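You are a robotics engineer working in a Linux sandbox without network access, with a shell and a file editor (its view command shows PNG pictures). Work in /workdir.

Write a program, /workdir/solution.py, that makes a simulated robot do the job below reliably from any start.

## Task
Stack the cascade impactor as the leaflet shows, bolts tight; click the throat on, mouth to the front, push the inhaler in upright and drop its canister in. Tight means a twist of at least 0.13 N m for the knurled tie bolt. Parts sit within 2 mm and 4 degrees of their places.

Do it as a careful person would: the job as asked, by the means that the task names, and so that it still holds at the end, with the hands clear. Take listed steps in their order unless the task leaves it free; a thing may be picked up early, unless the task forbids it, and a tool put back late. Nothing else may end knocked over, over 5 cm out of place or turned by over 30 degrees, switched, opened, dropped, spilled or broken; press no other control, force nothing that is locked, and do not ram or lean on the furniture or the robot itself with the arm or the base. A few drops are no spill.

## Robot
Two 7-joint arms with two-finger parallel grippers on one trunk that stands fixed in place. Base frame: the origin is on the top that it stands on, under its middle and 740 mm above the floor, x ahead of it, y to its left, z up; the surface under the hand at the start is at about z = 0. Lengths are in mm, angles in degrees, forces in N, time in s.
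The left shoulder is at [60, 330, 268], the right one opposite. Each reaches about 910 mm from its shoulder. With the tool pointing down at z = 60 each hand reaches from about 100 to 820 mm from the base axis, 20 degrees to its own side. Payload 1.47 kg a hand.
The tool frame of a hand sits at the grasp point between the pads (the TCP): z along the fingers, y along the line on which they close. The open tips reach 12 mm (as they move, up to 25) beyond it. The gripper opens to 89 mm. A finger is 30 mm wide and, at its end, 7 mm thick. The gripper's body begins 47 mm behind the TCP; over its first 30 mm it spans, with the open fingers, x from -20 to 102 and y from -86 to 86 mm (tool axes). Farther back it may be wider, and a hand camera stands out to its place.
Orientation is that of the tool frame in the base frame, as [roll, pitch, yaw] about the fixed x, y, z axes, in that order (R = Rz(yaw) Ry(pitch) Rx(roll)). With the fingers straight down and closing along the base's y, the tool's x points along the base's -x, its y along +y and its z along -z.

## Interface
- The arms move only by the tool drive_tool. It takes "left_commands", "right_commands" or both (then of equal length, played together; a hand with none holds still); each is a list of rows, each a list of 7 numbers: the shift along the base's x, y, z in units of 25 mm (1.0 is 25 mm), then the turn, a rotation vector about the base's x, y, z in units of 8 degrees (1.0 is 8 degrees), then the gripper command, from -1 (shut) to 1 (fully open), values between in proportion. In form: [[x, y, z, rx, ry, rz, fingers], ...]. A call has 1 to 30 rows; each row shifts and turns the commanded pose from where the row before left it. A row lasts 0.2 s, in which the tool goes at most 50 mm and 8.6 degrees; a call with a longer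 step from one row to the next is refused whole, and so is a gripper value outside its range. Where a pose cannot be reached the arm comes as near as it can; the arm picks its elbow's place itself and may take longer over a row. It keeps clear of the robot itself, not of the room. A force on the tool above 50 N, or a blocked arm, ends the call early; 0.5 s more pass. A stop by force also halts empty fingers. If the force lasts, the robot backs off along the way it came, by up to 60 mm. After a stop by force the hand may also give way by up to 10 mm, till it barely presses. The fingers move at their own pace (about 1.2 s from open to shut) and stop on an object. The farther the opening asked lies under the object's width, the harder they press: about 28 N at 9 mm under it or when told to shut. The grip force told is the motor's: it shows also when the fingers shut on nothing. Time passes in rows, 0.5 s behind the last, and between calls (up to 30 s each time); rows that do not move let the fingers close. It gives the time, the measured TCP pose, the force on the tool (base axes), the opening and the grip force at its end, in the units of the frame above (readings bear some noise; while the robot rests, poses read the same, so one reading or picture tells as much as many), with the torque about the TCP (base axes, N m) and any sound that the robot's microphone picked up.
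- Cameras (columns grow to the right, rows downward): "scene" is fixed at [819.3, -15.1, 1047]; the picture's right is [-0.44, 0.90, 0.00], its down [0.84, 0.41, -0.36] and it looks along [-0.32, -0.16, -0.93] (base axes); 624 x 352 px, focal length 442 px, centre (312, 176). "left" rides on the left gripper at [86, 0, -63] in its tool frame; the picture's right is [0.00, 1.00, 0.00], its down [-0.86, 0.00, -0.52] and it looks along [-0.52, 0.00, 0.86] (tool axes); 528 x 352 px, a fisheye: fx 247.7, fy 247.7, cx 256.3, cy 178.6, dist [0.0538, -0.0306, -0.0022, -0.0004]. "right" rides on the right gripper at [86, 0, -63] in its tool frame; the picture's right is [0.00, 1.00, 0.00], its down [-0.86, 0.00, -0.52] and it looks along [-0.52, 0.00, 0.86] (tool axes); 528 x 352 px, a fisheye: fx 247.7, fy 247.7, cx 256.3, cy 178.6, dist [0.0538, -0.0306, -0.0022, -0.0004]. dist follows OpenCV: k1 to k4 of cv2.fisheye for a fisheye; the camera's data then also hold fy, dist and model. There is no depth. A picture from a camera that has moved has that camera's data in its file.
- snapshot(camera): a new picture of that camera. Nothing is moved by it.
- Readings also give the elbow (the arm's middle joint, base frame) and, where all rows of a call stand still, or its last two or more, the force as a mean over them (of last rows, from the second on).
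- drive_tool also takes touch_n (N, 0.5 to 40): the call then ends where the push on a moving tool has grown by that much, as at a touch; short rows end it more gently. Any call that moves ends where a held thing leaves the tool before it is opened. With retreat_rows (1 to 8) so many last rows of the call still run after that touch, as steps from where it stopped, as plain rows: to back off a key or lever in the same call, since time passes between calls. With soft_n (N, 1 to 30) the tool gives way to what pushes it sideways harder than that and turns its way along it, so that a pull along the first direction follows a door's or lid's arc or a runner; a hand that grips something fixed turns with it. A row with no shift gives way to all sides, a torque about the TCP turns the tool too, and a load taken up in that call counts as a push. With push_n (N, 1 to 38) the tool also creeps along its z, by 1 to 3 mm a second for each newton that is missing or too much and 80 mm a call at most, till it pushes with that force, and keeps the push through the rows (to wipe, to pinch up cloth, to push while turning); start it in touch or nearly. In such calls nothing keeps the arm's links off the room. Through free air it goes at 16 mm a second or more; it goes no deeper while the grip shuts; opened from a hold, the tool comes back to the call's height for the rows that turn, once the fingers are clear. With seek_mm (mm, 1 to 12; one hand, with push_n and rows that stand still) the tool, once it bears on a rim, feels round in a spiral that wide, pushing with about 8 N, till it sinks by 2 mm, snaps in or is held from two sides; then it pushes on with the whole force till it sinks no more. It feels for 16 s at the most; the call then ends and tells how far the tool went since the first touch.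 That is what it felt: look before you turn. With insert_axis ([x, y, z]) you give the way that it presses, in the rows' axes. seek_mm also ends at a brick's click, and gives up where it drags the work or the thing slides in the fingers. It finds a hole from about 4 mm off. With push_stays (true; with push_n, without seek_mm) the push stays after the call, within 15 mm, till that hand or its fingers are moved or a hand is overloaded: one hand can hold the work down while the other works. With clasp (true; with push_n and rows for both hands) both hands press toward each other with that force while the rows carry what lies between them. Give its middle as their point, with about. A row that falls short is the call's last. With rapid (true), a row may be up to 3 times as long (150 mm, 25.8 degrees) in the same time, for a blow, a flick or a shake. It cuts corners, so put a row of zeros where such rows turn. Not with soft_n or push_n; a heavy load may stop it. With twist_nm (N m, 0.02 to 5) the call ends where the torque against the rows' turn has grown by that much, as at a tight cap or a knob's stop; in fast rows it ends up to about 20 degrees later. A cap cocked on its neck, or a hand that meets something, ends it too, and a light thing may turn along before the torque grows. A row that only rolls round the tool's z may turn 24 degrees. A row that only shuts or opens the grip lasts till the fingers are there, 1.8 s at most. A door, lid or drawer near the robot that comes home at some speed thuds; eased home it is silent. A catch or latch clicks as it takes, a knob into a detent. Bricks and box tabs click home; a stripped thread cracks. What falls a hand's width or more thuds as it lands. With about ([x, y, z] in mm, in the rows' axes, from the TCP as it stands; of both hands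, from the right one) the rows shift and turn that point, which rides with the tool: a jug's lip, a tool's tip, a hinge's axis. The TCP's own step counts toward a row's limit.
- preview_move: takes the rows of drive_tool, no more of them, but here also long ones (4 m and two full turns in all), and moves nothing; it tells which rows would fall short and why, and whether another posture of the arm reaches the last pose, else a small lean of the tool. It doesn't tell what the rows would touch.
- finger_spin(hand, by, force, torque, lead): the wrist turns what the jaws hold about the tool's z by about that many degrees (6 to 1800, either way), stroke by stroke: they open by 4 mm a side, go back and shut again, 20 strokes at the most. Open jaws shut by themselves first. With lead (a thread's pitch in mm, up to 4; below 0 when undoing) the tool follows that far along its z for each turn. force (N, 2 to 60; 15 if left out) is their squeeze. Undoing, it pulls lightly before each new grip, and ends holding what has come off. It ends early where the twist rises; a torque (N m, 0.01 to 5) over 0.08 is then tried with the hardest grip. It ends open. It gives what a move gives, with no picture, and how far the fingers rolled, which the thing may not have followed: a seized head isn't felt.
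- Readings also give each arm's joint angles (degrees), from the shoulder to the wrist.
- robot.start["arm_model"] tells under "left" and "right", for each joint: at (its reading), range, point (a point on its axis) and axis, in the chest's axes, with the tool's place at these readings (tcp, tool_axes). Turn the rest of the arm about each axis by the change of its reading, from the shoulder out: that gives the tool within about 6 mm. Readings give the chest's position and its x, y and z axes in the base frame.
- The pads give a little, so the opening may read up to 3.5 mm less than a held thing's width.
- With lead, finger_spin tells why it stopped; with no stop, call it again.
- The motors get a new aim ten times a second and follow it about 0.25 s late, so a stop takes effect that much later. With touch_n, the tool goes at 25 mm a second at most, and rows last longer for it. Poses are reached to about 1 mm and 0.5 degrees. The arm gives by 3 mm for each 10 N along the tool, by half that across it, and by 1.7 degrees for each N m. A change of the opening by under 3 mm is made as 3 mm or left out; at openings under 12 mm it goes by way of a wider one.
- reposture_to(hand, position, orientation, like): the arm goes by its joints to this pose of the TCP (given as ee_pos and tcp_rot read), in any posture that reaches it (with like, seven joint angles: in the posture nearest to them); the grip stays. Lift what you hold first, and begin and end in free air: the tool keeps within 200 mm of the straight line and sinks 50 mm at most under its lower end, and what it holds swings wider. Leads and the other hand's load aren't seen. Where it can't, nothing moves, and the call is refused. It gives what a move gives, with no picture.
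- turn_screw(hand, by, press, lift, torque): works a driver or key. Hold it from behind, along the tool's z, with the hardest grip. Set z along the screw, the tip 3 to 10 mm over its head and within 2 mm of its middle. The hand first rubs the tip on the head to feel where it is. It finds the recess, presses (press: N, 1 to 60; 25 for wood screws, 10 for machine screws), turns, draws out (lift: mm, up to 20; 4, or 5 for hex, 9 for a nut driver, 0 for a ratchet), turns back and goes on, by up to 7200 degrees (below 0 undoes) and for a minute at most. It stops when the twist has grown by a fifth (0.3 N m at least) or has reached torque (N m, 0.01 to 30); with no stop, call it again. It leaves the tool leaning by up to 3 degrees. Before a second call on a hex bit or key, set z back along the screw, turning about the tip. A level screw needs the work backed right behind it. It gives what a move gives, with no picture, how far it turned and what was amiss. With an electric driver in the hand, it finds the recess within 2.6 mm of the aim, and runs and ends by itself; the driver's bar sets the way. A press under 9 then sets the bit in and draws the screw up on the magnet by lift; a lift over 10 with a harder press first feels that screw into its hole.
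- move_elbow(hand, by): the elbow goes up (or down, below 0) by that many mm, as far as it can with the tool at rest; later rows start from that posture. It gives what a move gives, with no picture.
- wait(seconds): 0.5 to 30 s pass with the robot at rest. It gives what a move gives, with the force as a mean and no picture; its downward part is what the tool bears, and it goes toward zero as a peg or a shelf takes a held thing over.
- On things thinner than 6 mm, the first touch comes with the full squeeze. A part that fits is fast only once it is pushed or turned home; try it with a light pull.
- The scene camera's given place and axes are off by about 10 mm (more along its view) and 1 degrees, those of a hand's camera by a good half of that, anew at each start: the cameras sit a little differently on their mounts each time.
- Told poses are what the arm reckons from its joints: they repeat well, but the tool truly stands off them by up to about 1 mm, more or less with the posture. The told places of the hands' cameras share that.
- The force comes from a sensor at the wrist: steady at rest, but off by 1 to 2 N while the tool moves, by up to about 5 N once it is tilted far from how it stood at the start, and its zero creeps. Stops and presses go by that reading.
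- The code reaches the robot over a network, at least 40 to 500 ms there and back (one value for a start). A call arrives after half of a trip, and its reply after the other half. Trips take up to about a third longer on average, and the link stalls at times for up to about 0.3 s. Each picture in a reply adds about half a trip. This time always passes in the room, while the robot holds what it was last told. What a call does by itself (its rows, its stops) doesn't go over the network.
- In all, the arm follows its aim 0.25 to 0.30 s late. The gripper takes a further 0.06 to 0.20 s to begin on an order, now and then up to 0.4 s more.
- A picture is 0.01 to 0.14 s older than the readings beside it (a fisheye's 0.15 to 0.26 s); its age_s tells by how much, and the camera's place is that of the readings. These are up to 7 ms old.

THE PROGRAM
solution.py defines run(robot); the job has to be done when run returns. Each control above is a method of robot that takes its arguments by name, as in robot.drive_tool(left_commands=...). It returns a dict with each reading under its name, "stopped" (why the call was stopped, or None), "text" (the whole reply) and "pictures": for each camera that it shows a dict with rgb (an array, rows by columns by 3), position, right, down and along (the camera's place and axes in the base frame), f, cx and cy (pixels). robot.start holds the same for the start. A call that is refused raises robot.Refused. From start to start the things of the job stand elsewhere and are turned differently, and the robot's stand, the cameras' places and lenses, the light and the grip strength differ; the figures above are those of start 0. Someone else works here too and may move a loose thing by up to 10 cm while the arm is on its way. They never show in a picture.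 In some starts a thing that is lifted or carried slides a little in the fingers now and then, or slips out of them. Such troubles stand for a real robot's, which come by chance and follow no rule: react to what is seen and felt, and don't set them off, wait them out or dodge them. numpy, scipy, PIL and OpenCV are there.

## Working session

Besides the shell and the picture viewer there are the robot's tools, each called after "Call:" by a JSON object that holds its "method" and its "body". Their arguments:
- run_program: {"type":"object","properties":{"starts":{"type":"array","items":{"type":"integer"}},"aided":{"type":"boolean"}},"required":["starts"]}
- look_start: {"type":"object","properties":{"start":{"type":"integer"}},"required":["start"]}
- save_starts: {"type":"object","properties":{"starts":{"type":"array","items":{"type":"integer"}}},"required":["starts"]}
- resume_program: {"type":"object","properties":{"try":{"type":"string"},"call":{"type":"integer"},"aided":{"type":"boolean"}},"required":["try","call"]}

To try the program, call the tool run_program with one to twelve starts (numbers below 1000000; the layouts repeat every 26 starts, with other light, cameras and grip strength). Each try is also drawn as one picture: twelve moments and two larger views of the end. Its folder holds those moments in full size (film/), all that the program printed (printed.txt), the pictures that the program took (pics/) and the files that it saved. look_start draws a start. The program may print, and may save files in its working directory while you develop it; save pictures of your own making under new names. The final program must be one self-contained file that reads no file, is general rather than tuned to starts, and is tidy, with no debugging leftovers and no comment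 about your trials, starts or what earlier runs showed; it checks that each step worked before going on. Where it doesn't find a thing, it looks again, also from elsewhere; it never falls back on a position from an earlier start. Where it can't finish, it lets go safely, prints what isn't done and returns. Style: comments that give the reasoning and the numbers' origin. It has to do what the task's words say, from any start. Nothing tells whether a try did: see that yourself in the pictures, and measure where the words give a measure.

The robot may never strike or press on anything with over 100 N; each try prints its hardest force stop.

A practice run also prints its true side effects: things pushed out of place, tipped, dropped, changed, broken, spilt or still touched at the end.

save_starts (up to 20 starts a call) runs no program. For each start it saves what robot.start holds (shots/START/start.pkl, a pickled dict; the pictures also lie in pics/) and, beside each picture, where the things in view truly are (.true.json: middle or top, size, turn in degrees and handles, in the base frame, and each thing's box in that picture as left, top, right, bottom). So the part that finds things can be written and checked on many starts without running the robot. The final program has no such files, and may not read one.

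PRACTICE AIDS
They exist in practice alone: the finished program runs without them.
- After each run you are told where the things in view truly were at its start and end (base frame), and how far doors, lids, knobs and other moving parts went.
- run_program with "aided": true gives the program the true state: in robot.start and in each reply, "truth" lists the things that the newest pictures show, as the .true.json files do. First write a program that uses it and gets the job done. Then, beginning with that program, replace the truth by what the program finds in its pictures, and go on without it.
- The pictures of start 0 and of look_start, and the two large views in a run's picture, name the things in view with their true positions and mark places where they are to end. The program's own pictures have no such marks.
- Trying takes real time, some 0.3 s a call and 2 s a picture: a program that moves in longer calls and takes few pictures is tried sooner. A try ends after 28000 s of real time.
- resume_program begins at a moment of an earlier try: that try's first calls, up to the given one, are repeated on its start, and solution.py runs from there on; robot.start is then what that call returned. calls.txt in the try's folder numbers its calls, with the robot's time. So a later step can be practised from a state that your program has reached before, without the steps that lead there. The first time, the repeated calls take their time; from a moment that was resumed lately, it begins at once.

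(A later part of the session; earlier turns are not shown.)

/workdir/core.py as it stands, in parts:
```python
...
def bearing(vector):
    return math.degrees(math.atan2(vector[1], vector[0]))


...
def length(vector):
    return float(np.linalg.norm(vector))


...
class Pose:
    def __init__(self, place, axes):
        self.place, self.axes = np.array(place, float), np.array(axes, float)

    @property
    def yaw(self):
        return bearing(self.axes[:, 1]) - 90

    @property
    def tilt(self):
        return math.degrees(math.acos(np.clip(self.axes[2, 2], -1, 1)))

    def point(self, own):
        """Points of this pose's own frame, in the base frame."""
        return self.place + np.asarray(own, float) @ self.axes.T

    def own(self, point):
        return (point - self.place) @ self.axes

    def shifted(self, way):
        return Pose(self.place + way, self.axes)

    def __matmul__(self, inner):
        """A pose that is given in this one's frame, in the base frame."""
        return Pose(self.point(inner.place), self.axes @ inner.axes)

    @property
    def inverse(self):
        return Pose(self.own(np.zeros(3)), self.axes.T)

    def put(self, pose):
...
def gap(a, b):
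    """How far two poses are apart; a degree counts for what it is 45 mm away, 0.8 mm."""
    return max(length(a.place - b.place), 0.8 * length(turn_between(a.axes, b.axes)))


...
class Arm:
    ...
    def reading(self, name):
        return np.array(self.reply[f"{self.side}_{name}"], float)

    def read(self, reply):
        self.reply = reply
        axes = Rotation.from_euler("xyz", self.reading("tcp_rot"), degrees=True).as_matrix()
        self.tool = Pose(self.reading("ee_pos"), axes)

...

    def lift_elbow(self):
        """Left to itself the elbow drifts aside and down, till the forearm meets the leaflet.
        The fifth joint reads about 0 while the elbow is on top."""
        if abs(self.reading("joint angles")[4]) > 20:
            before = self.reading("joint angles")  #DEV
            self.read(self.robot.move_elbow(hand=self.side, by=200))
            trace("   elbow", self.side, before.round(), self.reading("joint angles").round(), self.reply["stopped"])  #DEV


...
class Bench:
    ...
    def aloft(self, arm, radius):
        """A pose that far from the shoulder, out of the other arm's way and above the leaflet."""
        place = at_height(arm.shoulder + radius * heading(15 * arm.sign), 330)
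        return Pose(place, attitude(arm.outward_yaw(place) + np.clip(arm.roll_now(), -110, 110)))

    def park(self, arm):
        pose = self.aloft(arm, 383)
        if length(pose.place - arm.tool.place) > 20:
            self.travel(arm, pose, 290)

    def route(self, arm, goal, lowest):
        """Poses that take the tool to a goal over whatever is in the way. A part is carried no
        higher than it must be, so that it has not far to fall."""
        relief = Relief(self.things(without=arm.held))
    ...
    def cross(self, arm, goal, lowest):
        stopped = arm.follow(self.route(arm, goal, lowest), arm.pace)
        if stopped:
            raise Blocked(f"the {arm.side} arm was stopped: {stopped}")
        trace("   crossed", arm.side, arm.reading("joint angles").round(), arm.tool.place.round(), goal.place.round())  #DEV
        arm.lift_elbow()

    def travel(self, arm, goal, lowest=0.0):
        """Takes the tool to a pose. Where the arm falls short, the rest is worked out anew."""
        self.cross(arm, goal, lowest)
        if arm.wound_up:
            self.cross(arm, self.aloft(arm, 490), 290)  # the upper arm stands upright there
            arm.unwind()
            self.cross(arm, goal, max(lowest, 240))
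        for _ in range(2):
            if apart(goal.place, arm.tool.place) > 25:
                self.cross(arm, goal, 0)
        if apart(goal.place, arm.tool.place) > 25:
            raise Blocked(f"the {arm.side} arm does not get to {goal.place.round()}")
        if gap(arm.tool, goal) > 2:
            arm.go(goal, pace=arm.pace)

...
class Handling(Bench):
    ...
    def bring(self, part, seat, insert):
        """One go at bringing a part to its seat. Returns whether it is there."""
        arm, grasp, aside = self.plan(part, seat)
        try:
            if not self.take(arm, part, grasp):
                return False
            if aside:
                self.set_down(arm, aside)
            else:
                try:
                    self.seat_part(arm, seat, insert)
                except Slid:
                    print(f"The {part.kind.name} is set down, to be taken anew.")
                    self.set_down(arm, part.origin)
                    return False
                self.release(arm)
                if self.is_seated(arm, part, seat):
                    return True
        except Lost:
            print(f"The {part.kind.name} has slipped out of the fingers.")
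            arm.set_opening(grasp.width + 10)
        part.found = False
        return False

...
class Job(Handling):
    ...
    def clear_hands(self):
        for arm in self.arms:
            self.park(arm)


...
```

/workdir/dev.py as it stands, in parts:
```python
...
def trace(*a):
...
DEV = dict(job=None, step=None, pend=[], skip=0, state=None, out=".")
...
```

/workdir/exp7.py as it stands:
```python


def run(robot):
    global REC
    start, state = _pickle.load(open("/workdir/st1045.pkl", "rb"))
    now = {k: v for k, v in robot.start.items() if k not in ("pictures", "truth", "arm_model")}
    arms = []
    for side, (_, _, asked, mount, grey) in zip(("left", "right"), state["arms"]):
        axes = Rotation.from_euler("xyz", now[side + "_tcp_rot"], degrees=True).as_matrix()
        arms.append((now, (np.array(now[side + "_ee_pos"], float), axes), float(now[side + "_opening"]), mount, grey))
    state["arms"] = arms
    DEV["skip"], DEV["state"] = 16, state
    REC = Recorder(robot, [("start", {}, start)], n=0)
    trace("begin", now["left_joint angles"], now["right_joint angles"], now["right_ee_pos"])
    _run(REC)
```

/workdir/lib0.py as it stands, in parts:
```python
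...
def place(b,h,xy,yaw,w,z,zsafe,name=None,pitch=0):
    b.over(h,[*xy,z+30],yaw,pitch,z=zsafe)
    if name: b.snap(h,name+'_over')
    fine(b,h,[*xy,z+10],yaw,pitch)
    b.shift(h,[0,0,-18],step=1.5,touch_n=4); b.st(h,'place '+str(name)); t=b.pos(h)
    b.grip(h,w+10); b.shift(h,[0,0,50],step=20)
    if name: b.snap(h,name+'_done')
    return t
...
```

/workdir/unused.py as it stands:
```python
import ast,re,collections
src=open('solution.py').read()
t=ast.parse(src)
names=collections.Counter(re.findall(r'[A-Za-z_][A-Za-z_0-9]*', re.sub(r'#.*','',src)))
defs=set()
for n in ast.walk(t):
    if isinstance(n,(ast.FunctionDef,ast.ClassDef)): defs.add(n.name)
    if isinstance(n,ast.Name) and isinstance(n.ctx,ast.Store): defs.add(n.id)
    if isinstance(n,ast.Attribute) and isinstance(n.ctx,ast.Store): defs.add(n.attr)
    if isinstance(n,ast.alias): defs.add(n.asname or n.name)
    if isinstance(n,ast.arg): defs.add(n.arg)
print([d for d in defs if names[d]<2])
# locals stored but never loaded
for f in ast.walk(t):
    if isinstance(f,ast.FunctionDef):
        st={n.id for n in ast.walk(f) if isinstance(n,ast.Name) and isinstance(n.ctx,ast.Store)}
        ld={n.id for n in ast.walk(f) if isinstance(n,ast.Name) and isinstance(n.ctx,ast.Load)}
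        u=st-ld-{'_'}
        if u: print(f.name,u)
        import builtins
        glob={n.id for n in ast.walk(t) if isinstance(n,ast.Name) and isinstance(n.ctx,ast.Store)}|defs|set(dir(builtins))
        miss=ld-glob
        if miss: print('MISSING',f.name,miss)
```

Call:
{"method": "resume_program", "body": {"try": "056_start1045", "call": 619}}

```text
start 1045: the program ran to its end; ended at 1148 s after 16 calls; force stops 0; side effects: none; picture: runs/059_start1045/film.png
truly, at the start (base frame, mm): impactor base middle [536.0, -112.0, 26.0], turned 91.0 degrees; black filter cassette middle [619.0, 182.0, 14.0], turned 92.0 degrees; purple impactor stage middle [442.0, -439.0, 19.0], turned 92.0 degrees; collection cup middle [622.0, 114.0, 14.0], turned 92.0 degrees; blue impactor stage middle [529.0, -436.0, 19.0], turned 92.0 degrees; collection cup middle [624.0, 46.0, 14.0], turned 92.0 degrees; green impactor stage middle [439.0, -353.0, 19.0], turned 92.0 degrees; collection cup middle [610.0, -262.0, 14.0], turned 92.0 degrees; yellow impactor stage middle [523.0, -264.0, 19.0], turned 92.0 degrees; collection cup middle [613.0, -347.0, 14.0], turned 92.0 degrees; orange impactor stage middle [436.0, -267.0, 19.0], turned 92.0 degrees; collection cup middle [616.0, -432.0, 14.0], turned 92.0 degrees; red impactor stage middle [526.0, -350.0, 19.0], turned 92.0 degrees; inlet cone middle [450.0, 76.0, 26.0], turned 92.0 degrees; test inhaler middle [547.0, 56.0, 36.0], turned 92.0 degrees; test canister middle [547.0, 153.0, 36.0], turned 92.0 degrees
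truly, at the end (base frame, mm): impactor base middle [536.0, -112.0, 26.0], turned 91.0 degrees; purple impactor stage middle [547.0, -113.0, 31.0], turned 168.0 degrees; blue impactor stage middle [546.0, -112.0, 49.0], turned 168.0 degrees; green impactor stage middle [546.0, -113.0, 67.0], turned 123.0 degrees; yellow impactor stage middle [546.0, -112.0, 85.0], turned 108.0 degrees; orange impactor stage middle [546.0, -111.0, 103.0], turned 108.0 degrees; red impactor stage middle [546.0, -111.0, 121.0], turned 123.0 degrees; inlet cone middle [546.0, -112.0, 145.0], turned 91.0 degrees; test inhaler middle [547.0, 56.0, 36.0], turned 92.0 degrees; test canister middle [547.0, 153.0, 36.0], turned 92.0 degrees; knurled tie bolt middle [546.0, -69.0, 103.0], turned -21.0 degrees; knurled tie bolt middle [548.0, -155.0, 103.0], turned -5.0 degrees; throat middle [440.0, 173.0, 36.0], turned 92.0 degrees; impactor leaflet middle [238.0, -287.0, 133.0], turned 85.0 degrees; stage board middle [523.0, -350.0, 4.0], turned 92.0 degrees
begin [43, -28, -46, 118, -20, 84, 129] [431, 430, 330] [7, 431, 543]
elbow 200 [22, -22, -31, 118, -11, 81, 120] [431, 430, 330] [9, 380, 557]
elbow 200 [0, -18, -12, 118, -4, 80, 114] [431, 430, 330] [15, 341, 562]
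elbow 10 [0, -19, -12, 118, -4, 80, 114] [431, 430, 330] [15, 341, 562]
cross [27, -2, -4, 141, 0, 41, 25] [429, 172, 111] [97, 315, 563]
cross [27, -2, -4, 141, 0, 41, 26] [429, 171, 107] [100, 313, 563]
cross [40, 41, 4, 53, -3, 86, 45] [545, -112, 261] [236, 177, 453]
cross [13, -20, -23, 119, -8, 80, 8] [430, 429, 329] [9, 362, 560]
rep park same [-12, -18, -2, 119, -1, 80, 1] [430, 429, 330] [18, 323, 563]
rep park shifted [-12, -15, -2, 115, 0, 80, 1] [450, 428, 330] [37, 327, 565]
rep park aside [37, -27, -41, 118, -18, 83, 17] [430, 428, 330] [4, 416, 548]
rep park back [-12, -19, -2, 119, -1, 79, 1] [430, 428, 330] [15, 322, 562]
cross [-12, 2, -3, 97, 0, 81, 0] [533, 458, 331] [122, 346, 559]
rep flip [91, -11, -100, 97, -11, 82, 8] [534, 458, 330] [113, 394, 554]
rep unflip [-13, 2, -2, 97, 0, 81, 0] [534, 458, 330] [123, 347, 559]
rep unflip out [-13, 18, -2, 77, 1, 85, -1] [603, 478, 330] [196, 365, 530]
```

```bash
cd /workdir && python3 - <<'E'
def sub(f,a,b):
    s=open(f).read(); assert s.count(a)==1,(f,a,s.count(a)); open(f,'w').write(s.replace(a,b))
s=open('src/e_arm.py').read()
a=s.index('    @property\n    def wound_up'); b=s.index('    def lift_elbow')
s=s[:a]+'''    @property
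    def wound_up(self):
        """As the upper arm passes beside the upright, the first and third joints turn against each
        other. From about a quarter turn they may go on to their ends, which cuts the reach."""
        return abs(self.reading("joint angles")[2]) > 75

    def unwind(self):
        """Brings the third joint back to 0, with the elbow right on top and the tool in place."""
        _, _, third, fourth, _, sixth, seventh = self.reading("joint angles").tolist()
        like = [float(-bearing(self.tool.place - self.shoulder)), 0, 0, fourth, 0, sixth, seventh]
        trace("   unwind", self.side, self.reading("joint angles").round(), self.tool.place)  #DEV
        if abs(third) > 15:
            with contextlib.suppress(self.robot.Refused):
                self.read(self.robot.reposture_to(
                    hand=self.side, position=self.reading("ee_pos").tolist(),
                    orientation=self.reading("tcp_rot").tolist(), like=like))
        trace("   unwound", self.reading("joint angles").round(), self.tool.place, self.reply["stopped"])  #DEV

'''+s[b:]
open('src/e_arm.py','w').write(s)
sub('src/g_bench.py','''    def park(self, arm):
        pose = self.aloft(arm, 383)
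        if length(pose.place - arm.tool.place) > 20:
            self.travel(arm, pose, 290)
''','''    def park(self, arm):
        """The upper arm leans back there. With the elbow right on top, it later passes straight
        through the upright and doesn't wind up."""
        pose = self.aloft(arm, 383)
        if length(pose.place - arm.tool.place) > 20:
            self.travel(arm, pose, 290)
            arm.unwind()
''')
sub('src/g_bench.py','''        if arm.wound_up:
            self.cross(arm, self.aloft(arm, 490), 290)  # the upper arm stands upright there
            arm.unwind()
            self.cross(arm, goal, max(lowest, 240))
''','''        if arm.wound_up and not arm.held:
            pose = self.aloft(arm, 490)  # the upper arm stands upright there, so that little moves
            self.cross(arm, pose, 290)
            if gap(arm.tool, pose) < 20:
                arm.unwind()
            self.cross(arm, goal, max(lowest, 240))
''')
sub('src/h_handling.py','''                except Slid:
                    print(''','''                except (Slid, Blocked) as hitch:
                    if isinstance(hitch, Blocked) and not arm.wound_up:  # an empty hand unwinds
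                        raise
                    print(''')
E
./build.sh; grep -n "^class .*\(Trouble\|Blocked\|Slid\|Lost\)" -A2 core.py; cat > exp9.py <<'E'


DEV["until"] = 17
_run0 = _run
def _run(robot):
    _run0(robot)
    DEV["job"].clear_hands()
E
cat core.py dev.py exp7.py exp9.py > solution.py; python3 -m py_compile solution.py
```

```text
18:class Trouble(Exception):
19-    """A step did not work, and trying again has not helped."""
20-
--
22:class Blocked(Trouble):
23-    """An arm has not got where it was sent."""
24-
--
26:class Lost(Exception):
27-    """The part has left the fingers."""
28-
--
30:class Slid(Exception):
31-    """How the part lies in the fingers is no longer known well enough."""
32-
```

Call:
{"method": "resume_program", "body": {"try": "056_start1045", "call": 619}}

```text
start 1045: the program ran to its end; ended at 1177 s after 34 calls; force stops 0; side effects: none; picture: runs/060_start1045/film.png
truly, at the start (base frame, mm): impactor base middle [536.0, -112.0, 26.0], turned 91.0 degrees; black filter cassette middle [619.0, 182.0, 14.0], turned 92.0 degrees; purple impactor stage middle [442.0, -439.0, 19.0], turned 92.0 degrees; collection cup middle [622.0, 114.0, 14.0], turned 92.0 degrees; blue impactor stage middle [529.0, -436.0, 19.0], turned 92.0 degrees; collection cup middle [624.0, 46.0, 14.0], turned 92.0 degrees; green impactor stage middle [439.0, -353.0, 19.0], turned 92.0 degrees; collection cup middle [610.0, -262.0, 14.0], turned 92.0 degrees; yellow impactor stage middle [523.0, -264.0, 19.0], turned 92.0 degrees; collection cup middle [613.0, -347.0, 14.0], turned 92.0 degrees; orange impactor stage middle [436.0, -267.0, 19.0], turned 92.0 degrees; collection cup middle [616.0, -432.0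, 14.0], turned 92.0 degrees; red impactor stage middle [526.0, -350.0, 19.0], turned 92.0 degrees; inlet cone middle [450.0, 76.0, 26.0], turned 92.0 degrees; test inhaler middle [547.0, 56.0, 36.0], turned 92.0 degrees; test canister middle [547.0, 153.0, 36.0], turned 92.0 degrees
truly, at the end (base frame, mm): impactor base middle [536.0, -112.0, 26.0], turned 91.0 degrees; purple impactor stage middle [547.0, -113.0, 31.0], turned 168.0 degrees; blue impactor stage middle [546.0, -112.0, 49.0], turned 168.0 degrees; green impactor stage middle [546.0, -113.0, 67.0], turned 123.0 degrees; yellow impactor stage middle [546.0, -112.0, 85.0], turned 108.0 degrees; orange impactor stage middle [546.0, -111.0, 103.0], turned 108.0 degrees; red impactor stage middle [546.0, -111.0, 121.0], turned 123.0 degrees; inlet cone middle [546.0, -112.0, 145.0], turned 91.0 degrees; test inhaler middle [547.0, 56.0, 36.0], turned 92.0 degrees; test canister middle [547.0, 153.0, 36.0], turned 92.0 degrees; knurled tie bolt middle [546.0, -69.0, 103.0], turned -21.0 degrees; knurled tie bolt middle [548.0, -155.0, 103.0], turned -5.0 degrees; throat middle [557.0, -112.0, 176.0], turned 91.0 degrees; impactor leaflet middle [238.0, -287.0, 133.0], turned 85.0 degrees; stage board middle [523.0, -350.0, 4.0], turned 92.0 degrees; inlet board middle [526.0, 141.0, 33.0], turned 92.0 degrees
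The impactor is assembled.
```

```bash
cd /workdir; cut -c1-200 $(ls -d runs/*_start1045 | tail -n 1)/trace.txt
```

```text
[0 0] begin [43.2, -28.5, -45.7, 117.6, -19.7, 83.9, 128.8] [0.4, 10.9, 20.7, 108.0, -4.1, 61.9, -116.9] [547.3, -154.8, 206.1]
[0 0] STEP click the throat on
[0 0] plan throat left toll 0 take 9 goal 0 total 12 lean 0 0 roll 25 43 30 [ 546.72 -111.72  147.3 ] tilt 0 0
[1 1114]    crossed right [ -16.  -18.    1.  119.    0.   80. -110.] [ 430. -429.  330.] [ 430. -429.  330.]
[1 1114]    unwind right [ -16.  -18.    1.  119.    0.   80. -110.] [ 430.4 -429.   330. ]
[1 1114]    unwound [ -16.  -18.    1.  119.    0.   80. -110.] [ 430.4 -429.   330. ] None
[2 1120]    crossed left [104. -14. -81. 140. -20.  44.  40.] [430. 171. 112.] [429. 171. 110.]
[3 1123]    crossed left [ 88. -25. -87.  97. -25.  85.  44.] [533. 458. 330.] [533. 457. 330.]
[4 1125]    elbow left [ 88. -25. -87.  97. -25.  85.  44.] [ 88. -14. -95.  98. -14.  82.  36.] None
[4 1125]    unwind left [ 88. -14. -95.  98. -14.  82.  36.] [533.4 457.1 329.6]
[5 1128]    unwound [-23.   2.   8.  98.  -1.  80.  26.] [533.8 456.5 329.6] None
[6 1132]    crossed left [ -6. -15.  27. 129.   8.  65.  18.] [429. 172. 240.] [429. 171. 110.]
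[8 1133]    see throat [0.39 0.63 0.  ] -0.08 0.99
[10 1135]    see throat [-0.18 -0.15  0.  ] -0.08 0.97
[15 1142]    gripped 30.00 28.10 [-0.24 -0.32  1.08]
[16 1142]    see throat [ 0.28 -0.5   0.  ] 0.00 0.99
[18 1150]    crossed left [ 26.  44.  29.  58. -20.  82.  53.] [ 546. -112.  224.] [ 545. -112.  224.]
[19 1151]    elbow left [ 26.  44.  29.  58. -20.  82.  53.] [ 33.  42.  16.  59. -11.  81.  49.] None
[20 1151]    see throat [-0.18  0.08  0.  ] 0.00 0.97
[20 1151]    stack [ 545.55 -113.49] 0.57 0.85
[20 1151]    see cone [0.27 0.46 0.  ] 0.01 0.91
[27 1161]    stop stopped in row 9 (left hand): touch None 30.00
[27 1161]    felt [ 0.67  0.59 10.69] [ 0.9  0.6 -0.7]
[28 1164]    settled [1.75 0.61 2.4 ] tool [ 0.9  -0.21  8.3 ] [-0.2 -0.2 -0.1] [0.1 0.6 3.4]
[29 1166]    pushed 10 [ 545.6 -112.5  200.3] [-2.2  2.7  9.3]
[30 1168]    stop None snap 30.00
[30 1168]    pushed 18 [ 545.2 -112.1  199.4] [-1.7  0.9 16.4]
[33 1171]    stack [ 545.46 -113.58] 0.95 0.88
[33 1171]    see cone [-0.03 -0.04  0.  ] -0.37 0.78
[33 1171]    see throat [0.43 0.72 0.  ] 0.03 0.87
[33 1171]    seated [ 0.43  0.72 -0.  ]
[34 1177]    crossed left [ -3. -19. -10. 119.  -4.  80.  46.] [431. 428. 330.] [430. 429. 330.]
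[34 1177]    unwind left [ -3. -19. -10. 119.  -4.  80.  46.] [430.7 428.4 330.2]
[34 1177]    unwound [ -3. -19. -10. 119.  -4.  80.  46.] [430.7 428.4 330.2] None
```

```bash
cd /workdir && python3 - <<'E'
def sub(f,a,b):
    s=open(f).read(); assert s.count(a)==1,(f,a,s.count(a)); open(f,'w').write(s.replace(a,b))
sub('src/h_handling.py','''                    if isinstance(hitch, Blocked) and not arm.wound_up:  # an empty hand unwinds
''','''                    # An arm that has wound up can be unwound once its hand is empty.
                    if isinstance(hitch, Blocked) and not arm.wound_up:
''')
E
./build.sh final && python3 -m py_compile solution.py && python3 unused.py; awk 'length>100' solution.py; grep -n "DEV\|trace(\|open(" solution.py; wc -l solution.py; cp solution.py /tmp/final_c.py; rm -rf /tmp/src_061; cp -r src /tmp/src_061; diff /tmp/final_b.py solution.py; sed -n 1,16p solution.py
```

```text
['__matmul__', '__add__']
cuboid {'roundings'}
MISSING run {'trouble'}
MISSING take {'blocked'}
MISSING bring {'hitch'}
2137 solution.py
352a353,354
> INHALER_RIM = np.array([[r * heading(angle) + 56.2 * UP for angle in range(0, 360, 8)]
>                         for r in (11.6, 13.2)])  # just inside the opening, and just outside
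978a981,1001
>     @property
>     def pace(self):
>         """How many mm a row the tool travels; a part is carried gently."""
>         return 20 if self.held else 40
> 
>     @property
>     def wound_up(self):
>         """As the upper arm passes beside the upright, the first and third joints turn against each
>         other. From about a quarter turn they may go on to their ends, which cuts the reach."""
>         return abs(self.reading("joint angles")[2]) > 75
> 
>     def unwind(self):
>         """Brings the third joint back to 0, with the elbow right on top and the tool in place."""
>         _, _, third, fourth, _, sixth, seventh = self.reading("joint angles").tolist()
>         like = [float(-bearing(self.tool.place - self.shoulder)), 0, 0, fourth, 0, sixth, seventh]
>         if abs(third) > 15:
>             with contextlib.suppress(self.robot.Refused):
>                 self.read(self.robot.reposture_to(
>                     hand=self.side, position=self.reading("ee_pos").tolist(),
>                     orientation=self.reading("tcp_rot").tolist(), like=like))
> 
1204a1228,1232
>     def aloft(self, arm, radius):
>         """A pose that far from the shoulder, out of the other arm's way and above the leaflet."""
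>         place = at_height(arm.shoulder + radius * heading(15 * arm.sign), 330)
>         return Pose(place, attitude(arm.outward_yaw(place) + np.clip(arm.roll_now(), -110, 110)))
> 
1206,1210c1234,1239
<         """Out of the other arm's way, and above the leaflet."""
<         place = at_height(arm.shoulder + [370, 100 * arm.sign, 0], 330)
<         if length(place - arm.tool.place) > 20:
<             roll = np.clip(arm.roll_now(), -110, 110)
<             self.travel(arm, Pose(place, attitude(arm.outward_yaw(place) + roll)), 290)
---
>         """The upper arm leans back there. With the elbow right on top, it later passes straight
>         through the upright and doesn't wind up."""
>         pose = self.aloft(arm, 383)
>         if length(pose.place - arm.tool.place) > 20:
>             self.travel(arm, pose, 290)
>             arm.unwind()
1212c1241
<     def route(self, arm, goal, pace, lowest):
---
>     def route(self, arm, goal, lowest):
1219c1248
<         way = arm.way_to(goal, pace)
---
>         way = arm.way_to(goal, arm.pace)
1230a1260,1265
>     def cross(self, arm, goal, lowest):
>         stopped = arm.follow(self.route(arm, goal, lowest), arm.pace)
>         if stopped:
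>             raise Blocked(f"the {arm.side} arm was stopped: {stopped}")
>         arm.lift_elbow()
> 
1232,1244c1267,1281
<         """Takes the tool to a pose, gently if it holds a part. Where the arm falls short, the rest
<         of the way is worked out anew."""
<         pace = 20 if arm.held else 40
<         for level in (lowest, 0, 0):
<             stopped = arm.follow(self.route(arm, goal, pace, level), pace)
<             if stopped:
<                 raise Blocked(f"the {arm.side} arm was stopped: {stopped}")
<             arm.lift_elbow()
<             if apart(goal.place, arm.tool.place) < 25:
<                 if gap(arm.tool, goal) > 2:
<                     arm.go(goal, pace=pace)
<                 return
<         raise Blocked(f"the {arm.side} arm does not get to {goal.place.round()}")
---
>         """Takes the tool to a pose. Where the arm falls short, the rest is worked out anew."""
>         self.cross(arm, goal, lowest)
>         if arm.wound_up and not arm.held:
>             pose = self.aloft(arm, 490)  # the upper arm stands upright there, so that little moves
>             self.cross(arm, pose, 290)
>             if gap(arm.tool, pose) < 20:
>                 arm.unwind()
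>             self.cross(arm, goal, max(lowest, 240))
>         for _ in range(2):
>             if apart(goal.place, arm.tool.place) > 25:
>                 self.cross(arm, goal, 0)
>         if apart(goal.place, arm.tool.place) > 25:
>             raise Blocked(f"the {arm.side} arm does not get to {goal.place.round()}")
>         if gap(arm.tool, goal) > 2:
>             arm.go(goal, pace=arm.pace)
1638a1676,1691
>     def see_opening(self, view):
>         """Refines the inhaler's place by where its opening is blackest against its rim. From above,
>         its sides could be mistaken for those of the stack under it."""
>         light, shift = np.log(view.rgb.sum(axis=2) + 15), np.zeros(3)
>         for reach, step in ((6, 1), (0.75, 0.25)):
>             shifts = shift + lattice(((-reach, reach), (-reach, reach), (0, 0)), step)
>             points = self.inhaler.point(INHALER_RIM)[:, None] + shifts[:, None]
>             shown = in_sight(points.reshape(-1, 3), view, [self.canister]).reshape(points.shape[:3])
>             inner, outer = (view.sample(light, pixels) for pixels in view.pixels(points))
>             scores = np.mean((outer - inner) * shown.all(axis=0), axis=1)
>             shift = shifts[scores.argmax()]
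>         seen = scores.max() > 0.3  # about 0.75 with the canister hiding half of it
>         if seen:
>             self.inhaler.put(self.inhaler.shifted(shift))
>         return seen
> 
1641,1644c1694,1697
<         seen = seat.host in (self.throat, self.inhaler) or self.see_stack([view])
<         if seat.host is self.stack:
<             return seen
<         return self.see(view, seat.host, SLIDE if seat.host is self.inhaler else SLIDE_AND_TURN)
---
>         if seat.host is self.inhaler:
>             return self.see_opening(view)
>         seen = seat.host is self.throat or self.see_stack([view])
>         return seen if seat.host is self.stack else self.see(view, seat.host, SLIDE_AND_TURN)
1692c1745,1746
<         self.see_host(view, seat)
---
>         if part is not self.canister:  # it fills the opening by which its seat is found
>             self.see_host(view, seat)
1708c1762,1765
<                 except Slid:
---
>                 except (Slid, Blocked) as hitch:
>                     # An arm that has wound up can be unwound once its hand is empty.
>                     if isinstance(hitch, Blocked) and not arm.wound_up:
>                         raise
1999c2056
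<         # Behind the canister, the rim's faint outer edge could be mistaken for the opening's.
---
>         # Round the canister, the rim's faint outer edge could be mistaken for the opening's.
import colorsys
import contextlib
import functools
import itertools
import math
import time
from typing import NamedTuple

import cv2
import numpy as np
from scipy.ndimage import maximum_filter1d
from scipy.spatial.distance import cdist
from scipy.spatial.transform import Rotation

UP = np.array([0.0, 0.0, 1.0])
```

```bash
cd /workdir && python3 - <<'E'
s=open('src/a_geometry.py').read()
doc='''"""Assembles the cascade impactor in the leaflet's order.

Things are found by fitting their shapes to the edges in the hands' pictures. Each part is lined up
with its seat by sight, put home by touch and then checked; one that has slipped or been moved is
looked for and taken anew. Lengths are in mm, angles in degrees and forces in N.
"""
'''
assert s.startswith('import'); open('src/a_geometry.py','w').write(doc+s)
E
./build.sh final && python3 -m py_compile solution.py && awk 'length>100' solution.py; python3 -c "import solution; print(solution.run)"; cp solution.py /tmp/final_c.py
```

```text
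<function run at 0x7fa60fabe020>
```

Call:
{"method": "run_program", "body": {"starts": [1071,1078,1063,1064,1065,1072,1077,1080]}}

```text
start 1071: the program ran to its end; ended at 1389 s after 711 calls; force stops 0; side effects: none; picture: runs/061_start1071/film.png
truly, at the start (base frame, mm): impactor base middle [536.0, -112.0, 26.0], turned 91.0 degrees; black filter cassette middle [619.0, 182.0, 14.0], turned 92.0 degrees; purple impactor stage middle [442.0, -439.0, 19.0], turned 92.0 degrees; collection cup middle [622.0, 114.0, 14.0], turned 92.0 degrees; blue impactor stage middle [529.0, -436.0, 19.0], turned 92.0 degrees; collection cup middle [624.0, 46.0, 14.0], turned 92.0 degrees; green impactor stage middle [439.0, -353.0, 19.0], turned 92.0 degrees; collection cup middle [610.0, -262.0, 14.0], turned 92.0 degrees; yellow impactor stage middle [523.0, -264.0, 19.0], turned 92.0 degrees; collection cup middle [613.0, -347.0, 14.0], turned 92.0 degrees; orange impactor stage middle [436.0, -267.0, 19.0], turned 92.0 degrees; collection cup middle [616.0, -432.0, 14.0], turned 92.0 degrees; red impactor stage middle [526.0, -350.0, 19.0], turned 92.0 degrees; inlet cone middle [450.0, 76.0, 26.0], turned 92.0 degrees; test inhaler middle [547.0, 56.0, 36.0], turned 92.0 degrees; test canister middle [547.0, 153.0, 36.0], turned 92.0 degrees
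truly, at the end (base frame, mm): impactor base middle [536.0, -112.0, 26.0], turned 91.0 degrees; purple impactor stage middle [548.0, -112.0, 31.0], turned 168.0 degrees; blue impactor stage middle [547.0, -112.0, 49.0], turned 167.0 degrees; green impactor stage middle [547.0, -112.0, 67.0], turned 122.0 degrees; yellow impactor stage middle [547.0, -112.0, 85.0], turned 107.0 degrees; orange impactor stage middle [547.0, -113.0, 103.0], turned 108.0 degrees; red impactor stage middle [547.0, -113.0, 121.0], turned 109.0 degrees; inlet cone middle [546.0, -112.0, 145.0], turned 91.0 degrees; test inhaler middle [590.0, -111.0, 199.0], turned 91.0 degrees; test canister middle [600.0, -111.0, 213.0], turned 121.0 degrees; knurled tie bolt middle [547.0, -69.0, 103.0], turned -54.0 degrees; knurled tie bolt middle [548.0, -155.0, 103.0], turned 26.0 degrees; throat middle [557.0, -112.0, 175.0], turned 91.0 degrees; impactor leaflet middle [238.0, -287.0, 133.0], turned 85.0 degrees; stage board middle [523.0, -350.0, 4.0], turned 92.0 degrees; inlet board middle [526.0, 141.0, 33.0], turned 92.0 degrees
The bolts bear 0.17 and 0.20 N m.
The impactor is assembled.

start 1078: the program ran to its end; ended at 1660 s after 870 calls; force stops 0; side effects: none; picture: runs/061_start1078/film.png
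truly, at the start (base frame, mm): impactor base middle [501.0, -99.0, 26.0], turned 108.0 degrees; black filter cassette middle [620.0, 184.0, 14.0], turned 86.0 degrees; purple impactor stage middle [450.0, -432.0, 19.0], turned 89.0 degrees; collection cup middle [616.0, 116.0, 14.0], turned 86.0 degrees; blue impactor stage middle [537.0, -433.0, 19.0], turned 89.0 degrees; collection cup middle [611.0, 48.0, 14.0], turned 86.0 degrees; green impactor stage middle [451.0, -346.0, 19.0], turned 89.0 degrees; collection cup middle [626.0, -263.0, 14.0], turned 89.0 degrees; yellow impactor stage middle [539.0, -261.0, 19.0], turned 89.0 degrees; collection cup middle [625.0, -348.0, 14.0], turned 89.0 degrees; orange impactor stage middle [452.0, -260.0, 19.0], turned 89.0 degrees; collection cup middle [624.0, -433.0, 14.0], turned 89.0 degrees; red impactor stage middle [538.0, -347.0, 19.0], turned 89.0 degrees; inlet cone middle [441.0, 95.0, 26.0], turned 86.0 degrees; test inhaler middle [536.0, 66.0, 36.0], turned 86.0 degrees; test canister middle [545.0, 162.0, 36.0], turned 86.0 degrees
truly, at the end (base frame, mm): impactor base middle [501.0, -99.0, 26.0], turned 107.0 degrees; purple impactor stage middle [512.0, -96.0, 31.0], turned -178.0 degrees; blue impactor stage middle [512.0, -96.0, 49.0], turned 179.0 degrees; green impactor stage middle [511.0, -96.0, 67.0], turned 116.0 degrees; yellow impactor stage middle [511.0, -96.0, 85.0], turned 127.0 degrees; orange impactor stage middle [511.0, -96.0, 103.0], turned -19.0 degrees; red impactor stage middle [511.0, -96.0, 121.0], turned 117.0 degrees; inlet cone middle [511.0, -96.0, 145.0], turned 107.0 degrees; test inhaler middle [552.0, -83.0, 199.0], turned 108.0 degrees; test canister middle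 [561.0, -79.0, 214.0], turned -65.0 degrees; knurled tie bolt middle [499.0, -55.0, 103.0], turned -19.0 degrees; knurled tie bolt middle [524.0, -137.0, 103.0], turned -15.0 degrees; throat middle [521.0, -92.0, 175.0], turned 107.0 degrees; impactor leaflet middle [246.0, -300.0, 133.0], turned 96.0 degrees; stage board middle [535.0, -347.0, 4.0], turned 89.0 degrees; inlet board middle [523.0, 152.0, 33.0], turned 86.0 degrees
The blue stage has slipped out of the fingers.
The yellow stage has slipped out of the fingers.
The orange stage has slipped out of the fingers.
The bolts bear 0.29 and 0.19 N m.
The impactor is assembled.

start 1063: the program ran to its end; ended at 1400 s after 837 calls; force stops 0; side effects: none; picture: runs/061_start1063/film.png
truly, at the start (base frame, mm): impactor base middle [537.0, -85.0, 26.0], turned 87.0 degrees; black filter cassette middle [601.0, 193.0, 14.0], turned 95.0 degrees; purple impactor stage middle [446.0, -426.0, 19.0], turned 90.0 degrees; collection cup middle [607.0, 125.0, 14.0], turned 95.0 degrees; blue impactor stage middle [533.0, -426.0, 19.0], turned 90.0 degrees; collection cup middle [614.0, 58.0, 14.0], turned 95.0 degrees; green impactor stage middle [446.0, -340.0, 19.0], turned 90.0 degrees; collection cup middle [620.0, -255.0, 14.0], turned 90.0 degrees; yellow impactor stage middle [533.0, -254.0, 19.0], turned 90.0 degrees; collection cup middle [620.0, -340.0, 14.0], turned 90.0 degrees; orange impactor stage middle [446.0, -254.0, 19.0], turned 90.0 degrees; collection cup middle [620.0, -425.0, 14.0], turned 90.0 degrees; red impactor stage middle [533.0, -340.0, 19.0], turned 90.0 degrees; inlet cone middle [438.0, 78.0, 26.0], turned 95.0 degrees; test inhaler middle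 [536.0, 64.0, 36.0], turned 95.0 degrees; test canister middle [531.0, 161.0, 36.0], turned 95.0 degrees
truly, at the end (base frame, mm): impactor base middle [538.0, -84.0, 26.0], turned 88.0 degrees; purple impactor stage middle [549.0, -85.0, 31.0], turned 163.0 degrees; blue impactor stage middle [548.0, -84.0, 49.0], turned 163.0 degrees; green impactor stage middle [548.0, -84.0, 67.0], turned 117.0 degrees; yellow impactor stage middle [548.0, -85.0, 85.0], turned 102.0 degrees; orange impactor stage middle [547.0, -85.0, 103.0], turned 102.0 degrees; red impactor stage middle [547.0, -85.0, 121.0], turned 117.0 degrees; inlet cone middle [548.0, -85.0, 145.0], turned 88.0 degrees; test inhaler middle [592.0, -86.0, 199.0], turned 89.0 degrees; test canister middle [601.0, -86.0, 213.0], turned 47.0 degrees; knurled tie bolt middle [550.0, -42.0, 103.0], turned 1.0 degrees; knurled tie bolt middle [547.0, -128.0, 103.0], turned -8.0 degrees; throat middle [558.0, -85.0, 175.0], turned 88.0 degrees; impactor leaflet middle [267.0, -293.0, 133.0], turned 97.0 degrees; stage board middle [530.0, -340.0, 4.0], turned 90.0 degrees; inlet board middle [510.0, 147.0, 33.0], turned 95.0 degrees
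The bolts bear 0.22 and 0.20 N m.
The impactor is assembled.

start 1064: the program ran to its end; ended at 1594 s after 744 calls; force stops 0; side effects: none; picture: runs/061_start1064/film.png
truly, at the start (base frame, mm): impactor base middle [492.0, -114.0, 26.0], turned 92.0 degrees; black filter cassette middle [630.0, 191.0, 14.0], turned 97.0 degrees; purple impactor stage middle [448.0, -431.0, 19.0], turned 96.0 degrees; collection cup middle [639.0, 123.0, 14.0], turned 97.0 degrees; blue impactor stage middle [534.0, -421.0, 19.0], turned 96.0 degrees; collection cup middle [647.0, 56.0, 14.0], turned 97.0 degrees; green impactor stage middle [439.0, -345.0, 19.0], turned 96.0 degrees; collection cup middle [603.0, -242.0, 14.0], turned 96.0 degrees; yellow impactor stage middle [516.0, -250.0, 19.0], turned 96.0 degrees; collection cup middle [612.0, -327.0, 14.0], turned 96.0 degrees; orange impactor stage middle [430.0, -259.0, 19.0], turned 96.0 degrees; collection cup middle [621.0, -411.0, 14.0], turned 96.0 degrees; red impactor stage middle [525.0, -336.0, 19.0], turned 96.0 degrees; inlet cone middle [471.0, 69.0, 26.0], turned 97.0 degrees; test inhaler middle [570.0, 59.0, 36.0], turned 97.0 degrees; test canister middle [561.0, 156.0, 36.0], turned 97.0 degrees
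truly, at the end (base frame, mm): impactor base middle [493.0, -115.0, 26.0], turned 91.0 degrees; purple impactor stage middle [504.0, -114.0, 31.0], turned 172.0 degrees; blue impactor stage middle [504.0, -115.0, 49.0], turned 172.0 degrees; green impactor stage middle [503.0, -115.0, 67.0], turned 127.0 degrees; yellow impactor stage middle [503.0, -115.0, 85.0], turned 111.0 degrees; orange impactor stage middle [503.0, -114.0, 103.0], turned 110.0 degrees; red impactor stage middle [503.0, -114.0, 121.0], turned 126.0 degrees; inlet cone middle [503.0, -114.0, 145.0], turned 91.0 degrees; test inhaler middle [547.0, -113.0, 199.0], turned 92.0 degrees; test canister middle [556.0, -112.0, 214.0], turned -4.0 degrees; knurled tie bolt middle [503.0, -71.0, 103.0], turned -42.0 degrees; knurled tie bolt middle [505.0, -157.0, 103.0], turned -48.0 degrees; throat middle [514.0, -114.0, 176.0], turned 91.0 degrees; impactor leaflet middle [239.0, -285.0, 133.0], turned 95.0 degrees; stage board middle [522.0, -336.0, 4.0], turned 96.0 degrees; inlet board middle [541.0, 141.0, 33.0], turned 97.0 degrees
The bolts bear 0.21 and 0.20 N m.
The impactor is assembled.

start 1065: the program ran to its end; ended at 1788 s after 904 calls; force stops 0; side effects: none; picture: runs/061_start1065/film.png
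truly, at the start (base frame, mm): impactor base middle [509.0, -116.0, 26.0], turned 108.0 degrees; black filter cassette middle [633.0, 189.0, 14.0], turned 93.0 degrees; purple impactor stage middle [451.0, -432.0, 19.0], turned 90.0 degrees; collection cup middle [636.0, 121.0, 14.0], turned 93.0 degrees; blue impactor stage middle [538.0, -431.0, 19.0], turned 90.0 degrees; collection cup middle [640.0, 53.0, 14.0], turned 93.0 degrees; green impactor stage middle [451.0, -346.0, 19.0], turned 90.0 degrees; collection cup middle [625.0, -260.0, 14.0], turned 90.0 degrees; yellow impactor stage middle [538.0, -259.0, 19.0], turned 90.0 degrees; collection cup middle [625.0, -345.0, 14.0], turned 90.0 degrees; orange impactor stage middle [451.0, -260.0, 19.0], turned 90.0 degrees; collection cup middle [625.0, -430.0, 14.0], turned 90.0 degrees; red impactor stage middle [538.0, -345.0, 19.0], turned 90.0 degrees; inlet cone middle [465.0, 80.0, 26.0], turned 93.0 degrees; test inhaler middle [562.0, 62.0, 36.0], turned 93.0 degrees; test canister middle [561.0, 159.0, 36.0], turned 93.0 degrees
truly, at the end (base frame, mm): impactor base middle [510.0, -115.0, 26.0], turned 108.0 degrees; purple impactor stage middle [521.0, -112.0, 31.0], turned -177.0 degrees; blue impactor stage middle [520.0, -111.0, 49.0], turned -176.0 degrees; green impactor stage middle [520.0, -111.0, 67.0], turned 124.0 degrees; yellow impactor stage middle [520.0, -111.0, 85.0], turned 109.0 degrees; orange impactor stage middle [521.0, -111.0, 103.0], turned 94.0 degrees; red impactor stage middle [521.0, -111.0, 121.0], turned 108.0 degrees; inlet cone middle [520.0, -112.0, 145.0], turned 108.0 degrees; test inhaler middle [561.0, -98.0, 199.0], turned 110.0 degrees; test canister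 middle [569.0, -94.0, 214.0], turned 82.0 degrees; knurled tie bolt middle [507.0, -71.0, 103.0], turned -27.0 degrees; knurled tie bolt middle [534.0, -153.0, 103.0], turned 18.0 degrees; throat middle [530.0, -108.0, 176.0], turned 108.0 degrees; impactor leaflet middle [241.0, -356.0, 133.0], turned 96.0 degrees; stage board middle [535.0, -345.0, 4.0], turned 90.0 degrees; inlet board middle [540.0, 146.0, 33.0], turned 93.0 degrees
The bolts bear 0.18 and 0.22 N m.
The impactor is assembled.

start 1072: the program ran to its end; ended at 1465 s after 811 calls; force stops 0; side effects: none; picture: runs/061_start1072/film.png
truly, at the start (base frame, mm): impactor base middle [361.0, -99.0, 26.0], turned 138.0 degrees; black filter cassette middle [242.0, 154.0, 14.0], turned 135.0 degrees; purple impactor stage middle [550.0, -414.0, 19.0], turned 132.0 degrees; collection cup middle [290.0, 106.0, 14.0], turned 135.0 degrees; blue impactor stage middle [615.0, -356.0, 19.0], turned 132.0 degrees; collection cup middle [338.0, 58.0, 14.0], turned 135.0 degrees; green impactor stage middle [492.0, -350.0, 19.0], turned 132.0 degrees; collection cup middle [564.0, -171.0, 14.0], turned 132.0 degrees; yellow impactor stage middle [499.0, -228.0, 19.0], turned 132.0 degrees; collection cup middle [621.0, -234.0, 14.0], turned 132.0 degrees; orange impactor stage middle [435.0, -287.0, 19.0], turned 132.0 degrees; collection cup middle [678.0, -297.0, 14.0], turned 132.0 degrees; red impactor stage middle [557.0, -292.0, 19.0], turned 132.0 degrees; inlet cone middle [190.0, -39.0, 26.0], turned 135.0 degrees; test inhaler middle [274.0, 13.0, 36.0], turned 135.0 degrees; test canister middle [209.0, 84.0, 36.0], turned 135.0 degrees
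truly, at the end (base frame, mm): impactor base middle [361.0, -98.0, 26.0], turned 138.0 degrees; purple impactor stage middle [368.0, -90.0, 31.0], turned 135.0 degrees; blue impactor stage middle [368.0, -90.0, 49.0], turned 120.0 degrees; green impactor stage middle [369.0, -90.0, 67.0], turned 166.0 degrees; yellow impactor stage middle [369.0, -89.0, 85.0], turned 150.0 degrees; orange impactor stage middle [369.0, -89.0, 103.0], turned 165.0 degrees; red impactor stage middle [369.0, -90.0, 121.0], turned 165.0 degrees; inlet cone middle [369.0, -89.0, 145.0], turned 138.0 degrees; test inhaler middle [398.0, -57.0, 199.0], turned 140.0 degrees; test canister middle [404.0, -50.0, 213.0], turned -112.0 degrees; knurled tie bolt middle [336.0, -61.0, 103.0], turned -156.0 degrees; knurled tie bolt middle [400.0, -119.0, 103.0], turned 159.0 degrees; throat middle [376.0, -81.0, 176.0], turned 139.0 degrees; impactor leaflet middle [328.0, -493.0, 133.0], turned 141.0 degrees; stage board middle [555.0, -294.0, 4.0], turned 132.0 degrees
The bolts bear 0.21 and 0.19 N m.
The impactor is assembled.

start 1077: the program ran to its end; ended at 177 s after 61 calls; force stops 0; side effects: none; picture: runs/061_start1077/film.png
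truly, at the start (base frame, mm): impactor base middle [380.0, -105.0, 26.0], turned 149.0 degrees; black filter cassette middle [244.0, 155.0, 14.0], turned 134.0 degrees; purple impactor stage middle [552.0, -425.0, 19.0], turned 139.0 degrees; collection cup middle [292.0, 106.0, 14.0], turned 134.0 degrees; blue impactor stage middle [609.0, -360.0, 19.0], turned 139.0 degrees; collection cup middle [339.0, 57.0, 14.0], turned 134.0 degrees; green impactor stage middle [487.0, -368.0, 19.0], turned 139.0 degrees; collection cup middle [538.0, -181.0, 14.0], turned 139.0 degrees; yellow impactor stage middle [479.0, -246.0, 19.0], turned 139.0 degrees; collection cup middle [601.0, -237.0, 14.0], turned 139.0 degrees; orange impactor stage middle [422.0, -312.0, 19.0], turned 139.0 degrees; collection cup middle [665.0, -293.0, 14.0], turned 139.0 degrees; red impactor stage middle [544.0, -303.0, 19.0], turned 139.0 degrees; inlet cone middle [189.0, -37.0, 26.0], turned 134.0 degrees; test inhaler middle [275.0, 13.0, 36.0], turned 134.0 degrees; test canister middle [210.0, 86.0, 36.0], turned 134.0 degrees
truly, at the end (base frame, mm): impactor base middle [380.0, -105.0, 26.0], turned 149.0 degrees; black filter cassette middle [244.0, 155.0, 14.0], turned 134.0 degrees; purple impactor stage middle [552.0, -425.0, 19.0], turned 139.0 degrees; collection cup middle [292.0, 106.0, 14.0], turned 134.0 degrees; blue impactor stage middle [609.0, -360.0, 19.0], turned 139.0 degrees; collection cup middle [339.0, 57.0, 14.0], turned 134.0 degrees; green impactor stage middle [487.0, -368.0, 19.0], turned 139.0 degrees; collection cup middle [538.0, -181.0, 14.0], turned 139.0 degrees; yellow impactor stage middle [479.0, -246.0, 19.0], turned 139.0 degrees;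 collection cup middle [601.0, -237.0, 14.0], turned 139.0 degrees; orange impactor stage middle [422.0, -312.0, 19.0], turned 139.0 degrees; collection cup middle [665.0, -293.0, 14.0], turned 139.0 degrees; red impactor stage middle [544.0, -303.0, 19.0], turned 139.0 degrees; inlet cone middle [189.0, -37.0, 26.0], turned 134.0 degrees; test inhaler middle [275.0, 13.0, 36.0], turned 134.0 degrees; test canister middle [210.0, 86.0, 36.0], turned 134.0 degrees
Stopped: the left arm does not get to [-176.    2.  182.].
Not done: find the parts; put the filter on the base; stack the purple stage; put a cup under the blue stage; stack the blue stage; put a cup under the green stage; stack the green stage; put a cup under the yellow stage; stack the yellow stage; put a cup under the orange stage; stack the orange stage; put a cup under the red stage; stack the red stage; put the cone on; put the bolts in; tighten the bolts; click the throat on; push the inhaler in; drop the canister in; set the inhaler home and straight; take the hands away

start 1080: the program ran to its end; ended at 1594 s after 795 calls; force stops 0; side effects: none; picture: runs/061_start1080/film.png
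truly, at the start (base frame, mm): impactor base middle [505.0, -99.0, 26.0], turned 93.0 degrees; black filter cassette middle [613.0, 176.0, 14.0], turned 88.0 degrees; purple impactor stage middle [436.0, -443.0, 19.0], turned 96.0 degrees; collection cup middle [610.0, 108.0, 14.0], turned 88.0 degrees; blue impactor stage middle [522.0, -433.0, 19.0], turned 96.0 degrees; collection cup middle [607.0, 40.0, 14.0], turned 88.0 degrees; green impactor stage middle [426.0, -357.0, 19.0], turned 96.0 degrees; collection cup middle [590.0, -254.0, 14.0], turned 96.0 degrees; yellow impactor stage middle [503.0, -262.0, 19.0], turned 96.0 degrees; collection cup middle [599.0, -338.0, 14.0], turned 96.0 degrees; orange impactor stage middle [417.0, -272.0, 19.0], turned 96.0 degrees; collection cup middle [608.0, -423.0, 14.0], turned 96.0 degrees; red impactor stage middle [513.0, -348.0, 19.0], turned 96.0 degrees; inlet cone middle [436.0, 83.0, 26.0], turned 88.0 degrees; test inhaler middle [531.0, 56.0, 36.0], turned 88.0 degrees; test canister middle [539.0, 153.0, 36.0], turned 88.0 degrees
truly, at the end (base frame, mm): impactor base middle [505.0, -99.0, 26.0], turned 92.0 degrees; purple impactor stage middle [516.0, -99.0, 31.0], turned 174.0 degrees; blue impactor stage middle [515.0, -99.0, 49.0], turned 174.0 degrees; green impactor stage middle [515.0, -99.0, 67.0], turned 129.0 degrees; yellow impactor stage middle [515.0, -99.0, 85.0], turned 113.0 degrees; orange impactor stage middle [515.0, -99.0, 103.0], turned 113.0 degrees; red impactor stage middle [515.0, -98.0, 121.0], turned 127.0 degrees; inlet cone middle [515.0, -98.0, 145.0], turned 93.0 degrees; test inhaler middle [559.0, -96.0, 199.0], turned 93.0 degrees; test canister middle [569.0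, -95.0, 213.0], turned 106.0 degrees; knurled tie bolt middle [514.0, -55.0, 103.0], turned -51.0 degrees; knurled tie bolt middle [518.0, -141.0, 103.0], turned -1.0 degrees; throat middle [526.0, -98.0, 176.0], turned 92.0 degrees; impactor leaflet middle [245.0, -373.0, 133.0], turned 88.0 degrees; stage board middle [510.0, -348.0, 4.0], turned 96.0 degrees; inlet board middle [516.0, 142.0, 33.0], turned 88.0 degrees
The bolts bear 0.24 and 0.20 N m.
The impactor is assembled.
```

Call:
{"method": "save_starts", "body": {"starts": [1077]}}

```text
shots/1077: start.pkl, pics/000_scene.true.json, pics/000_right.true.json, pics/000_left.true.json
```

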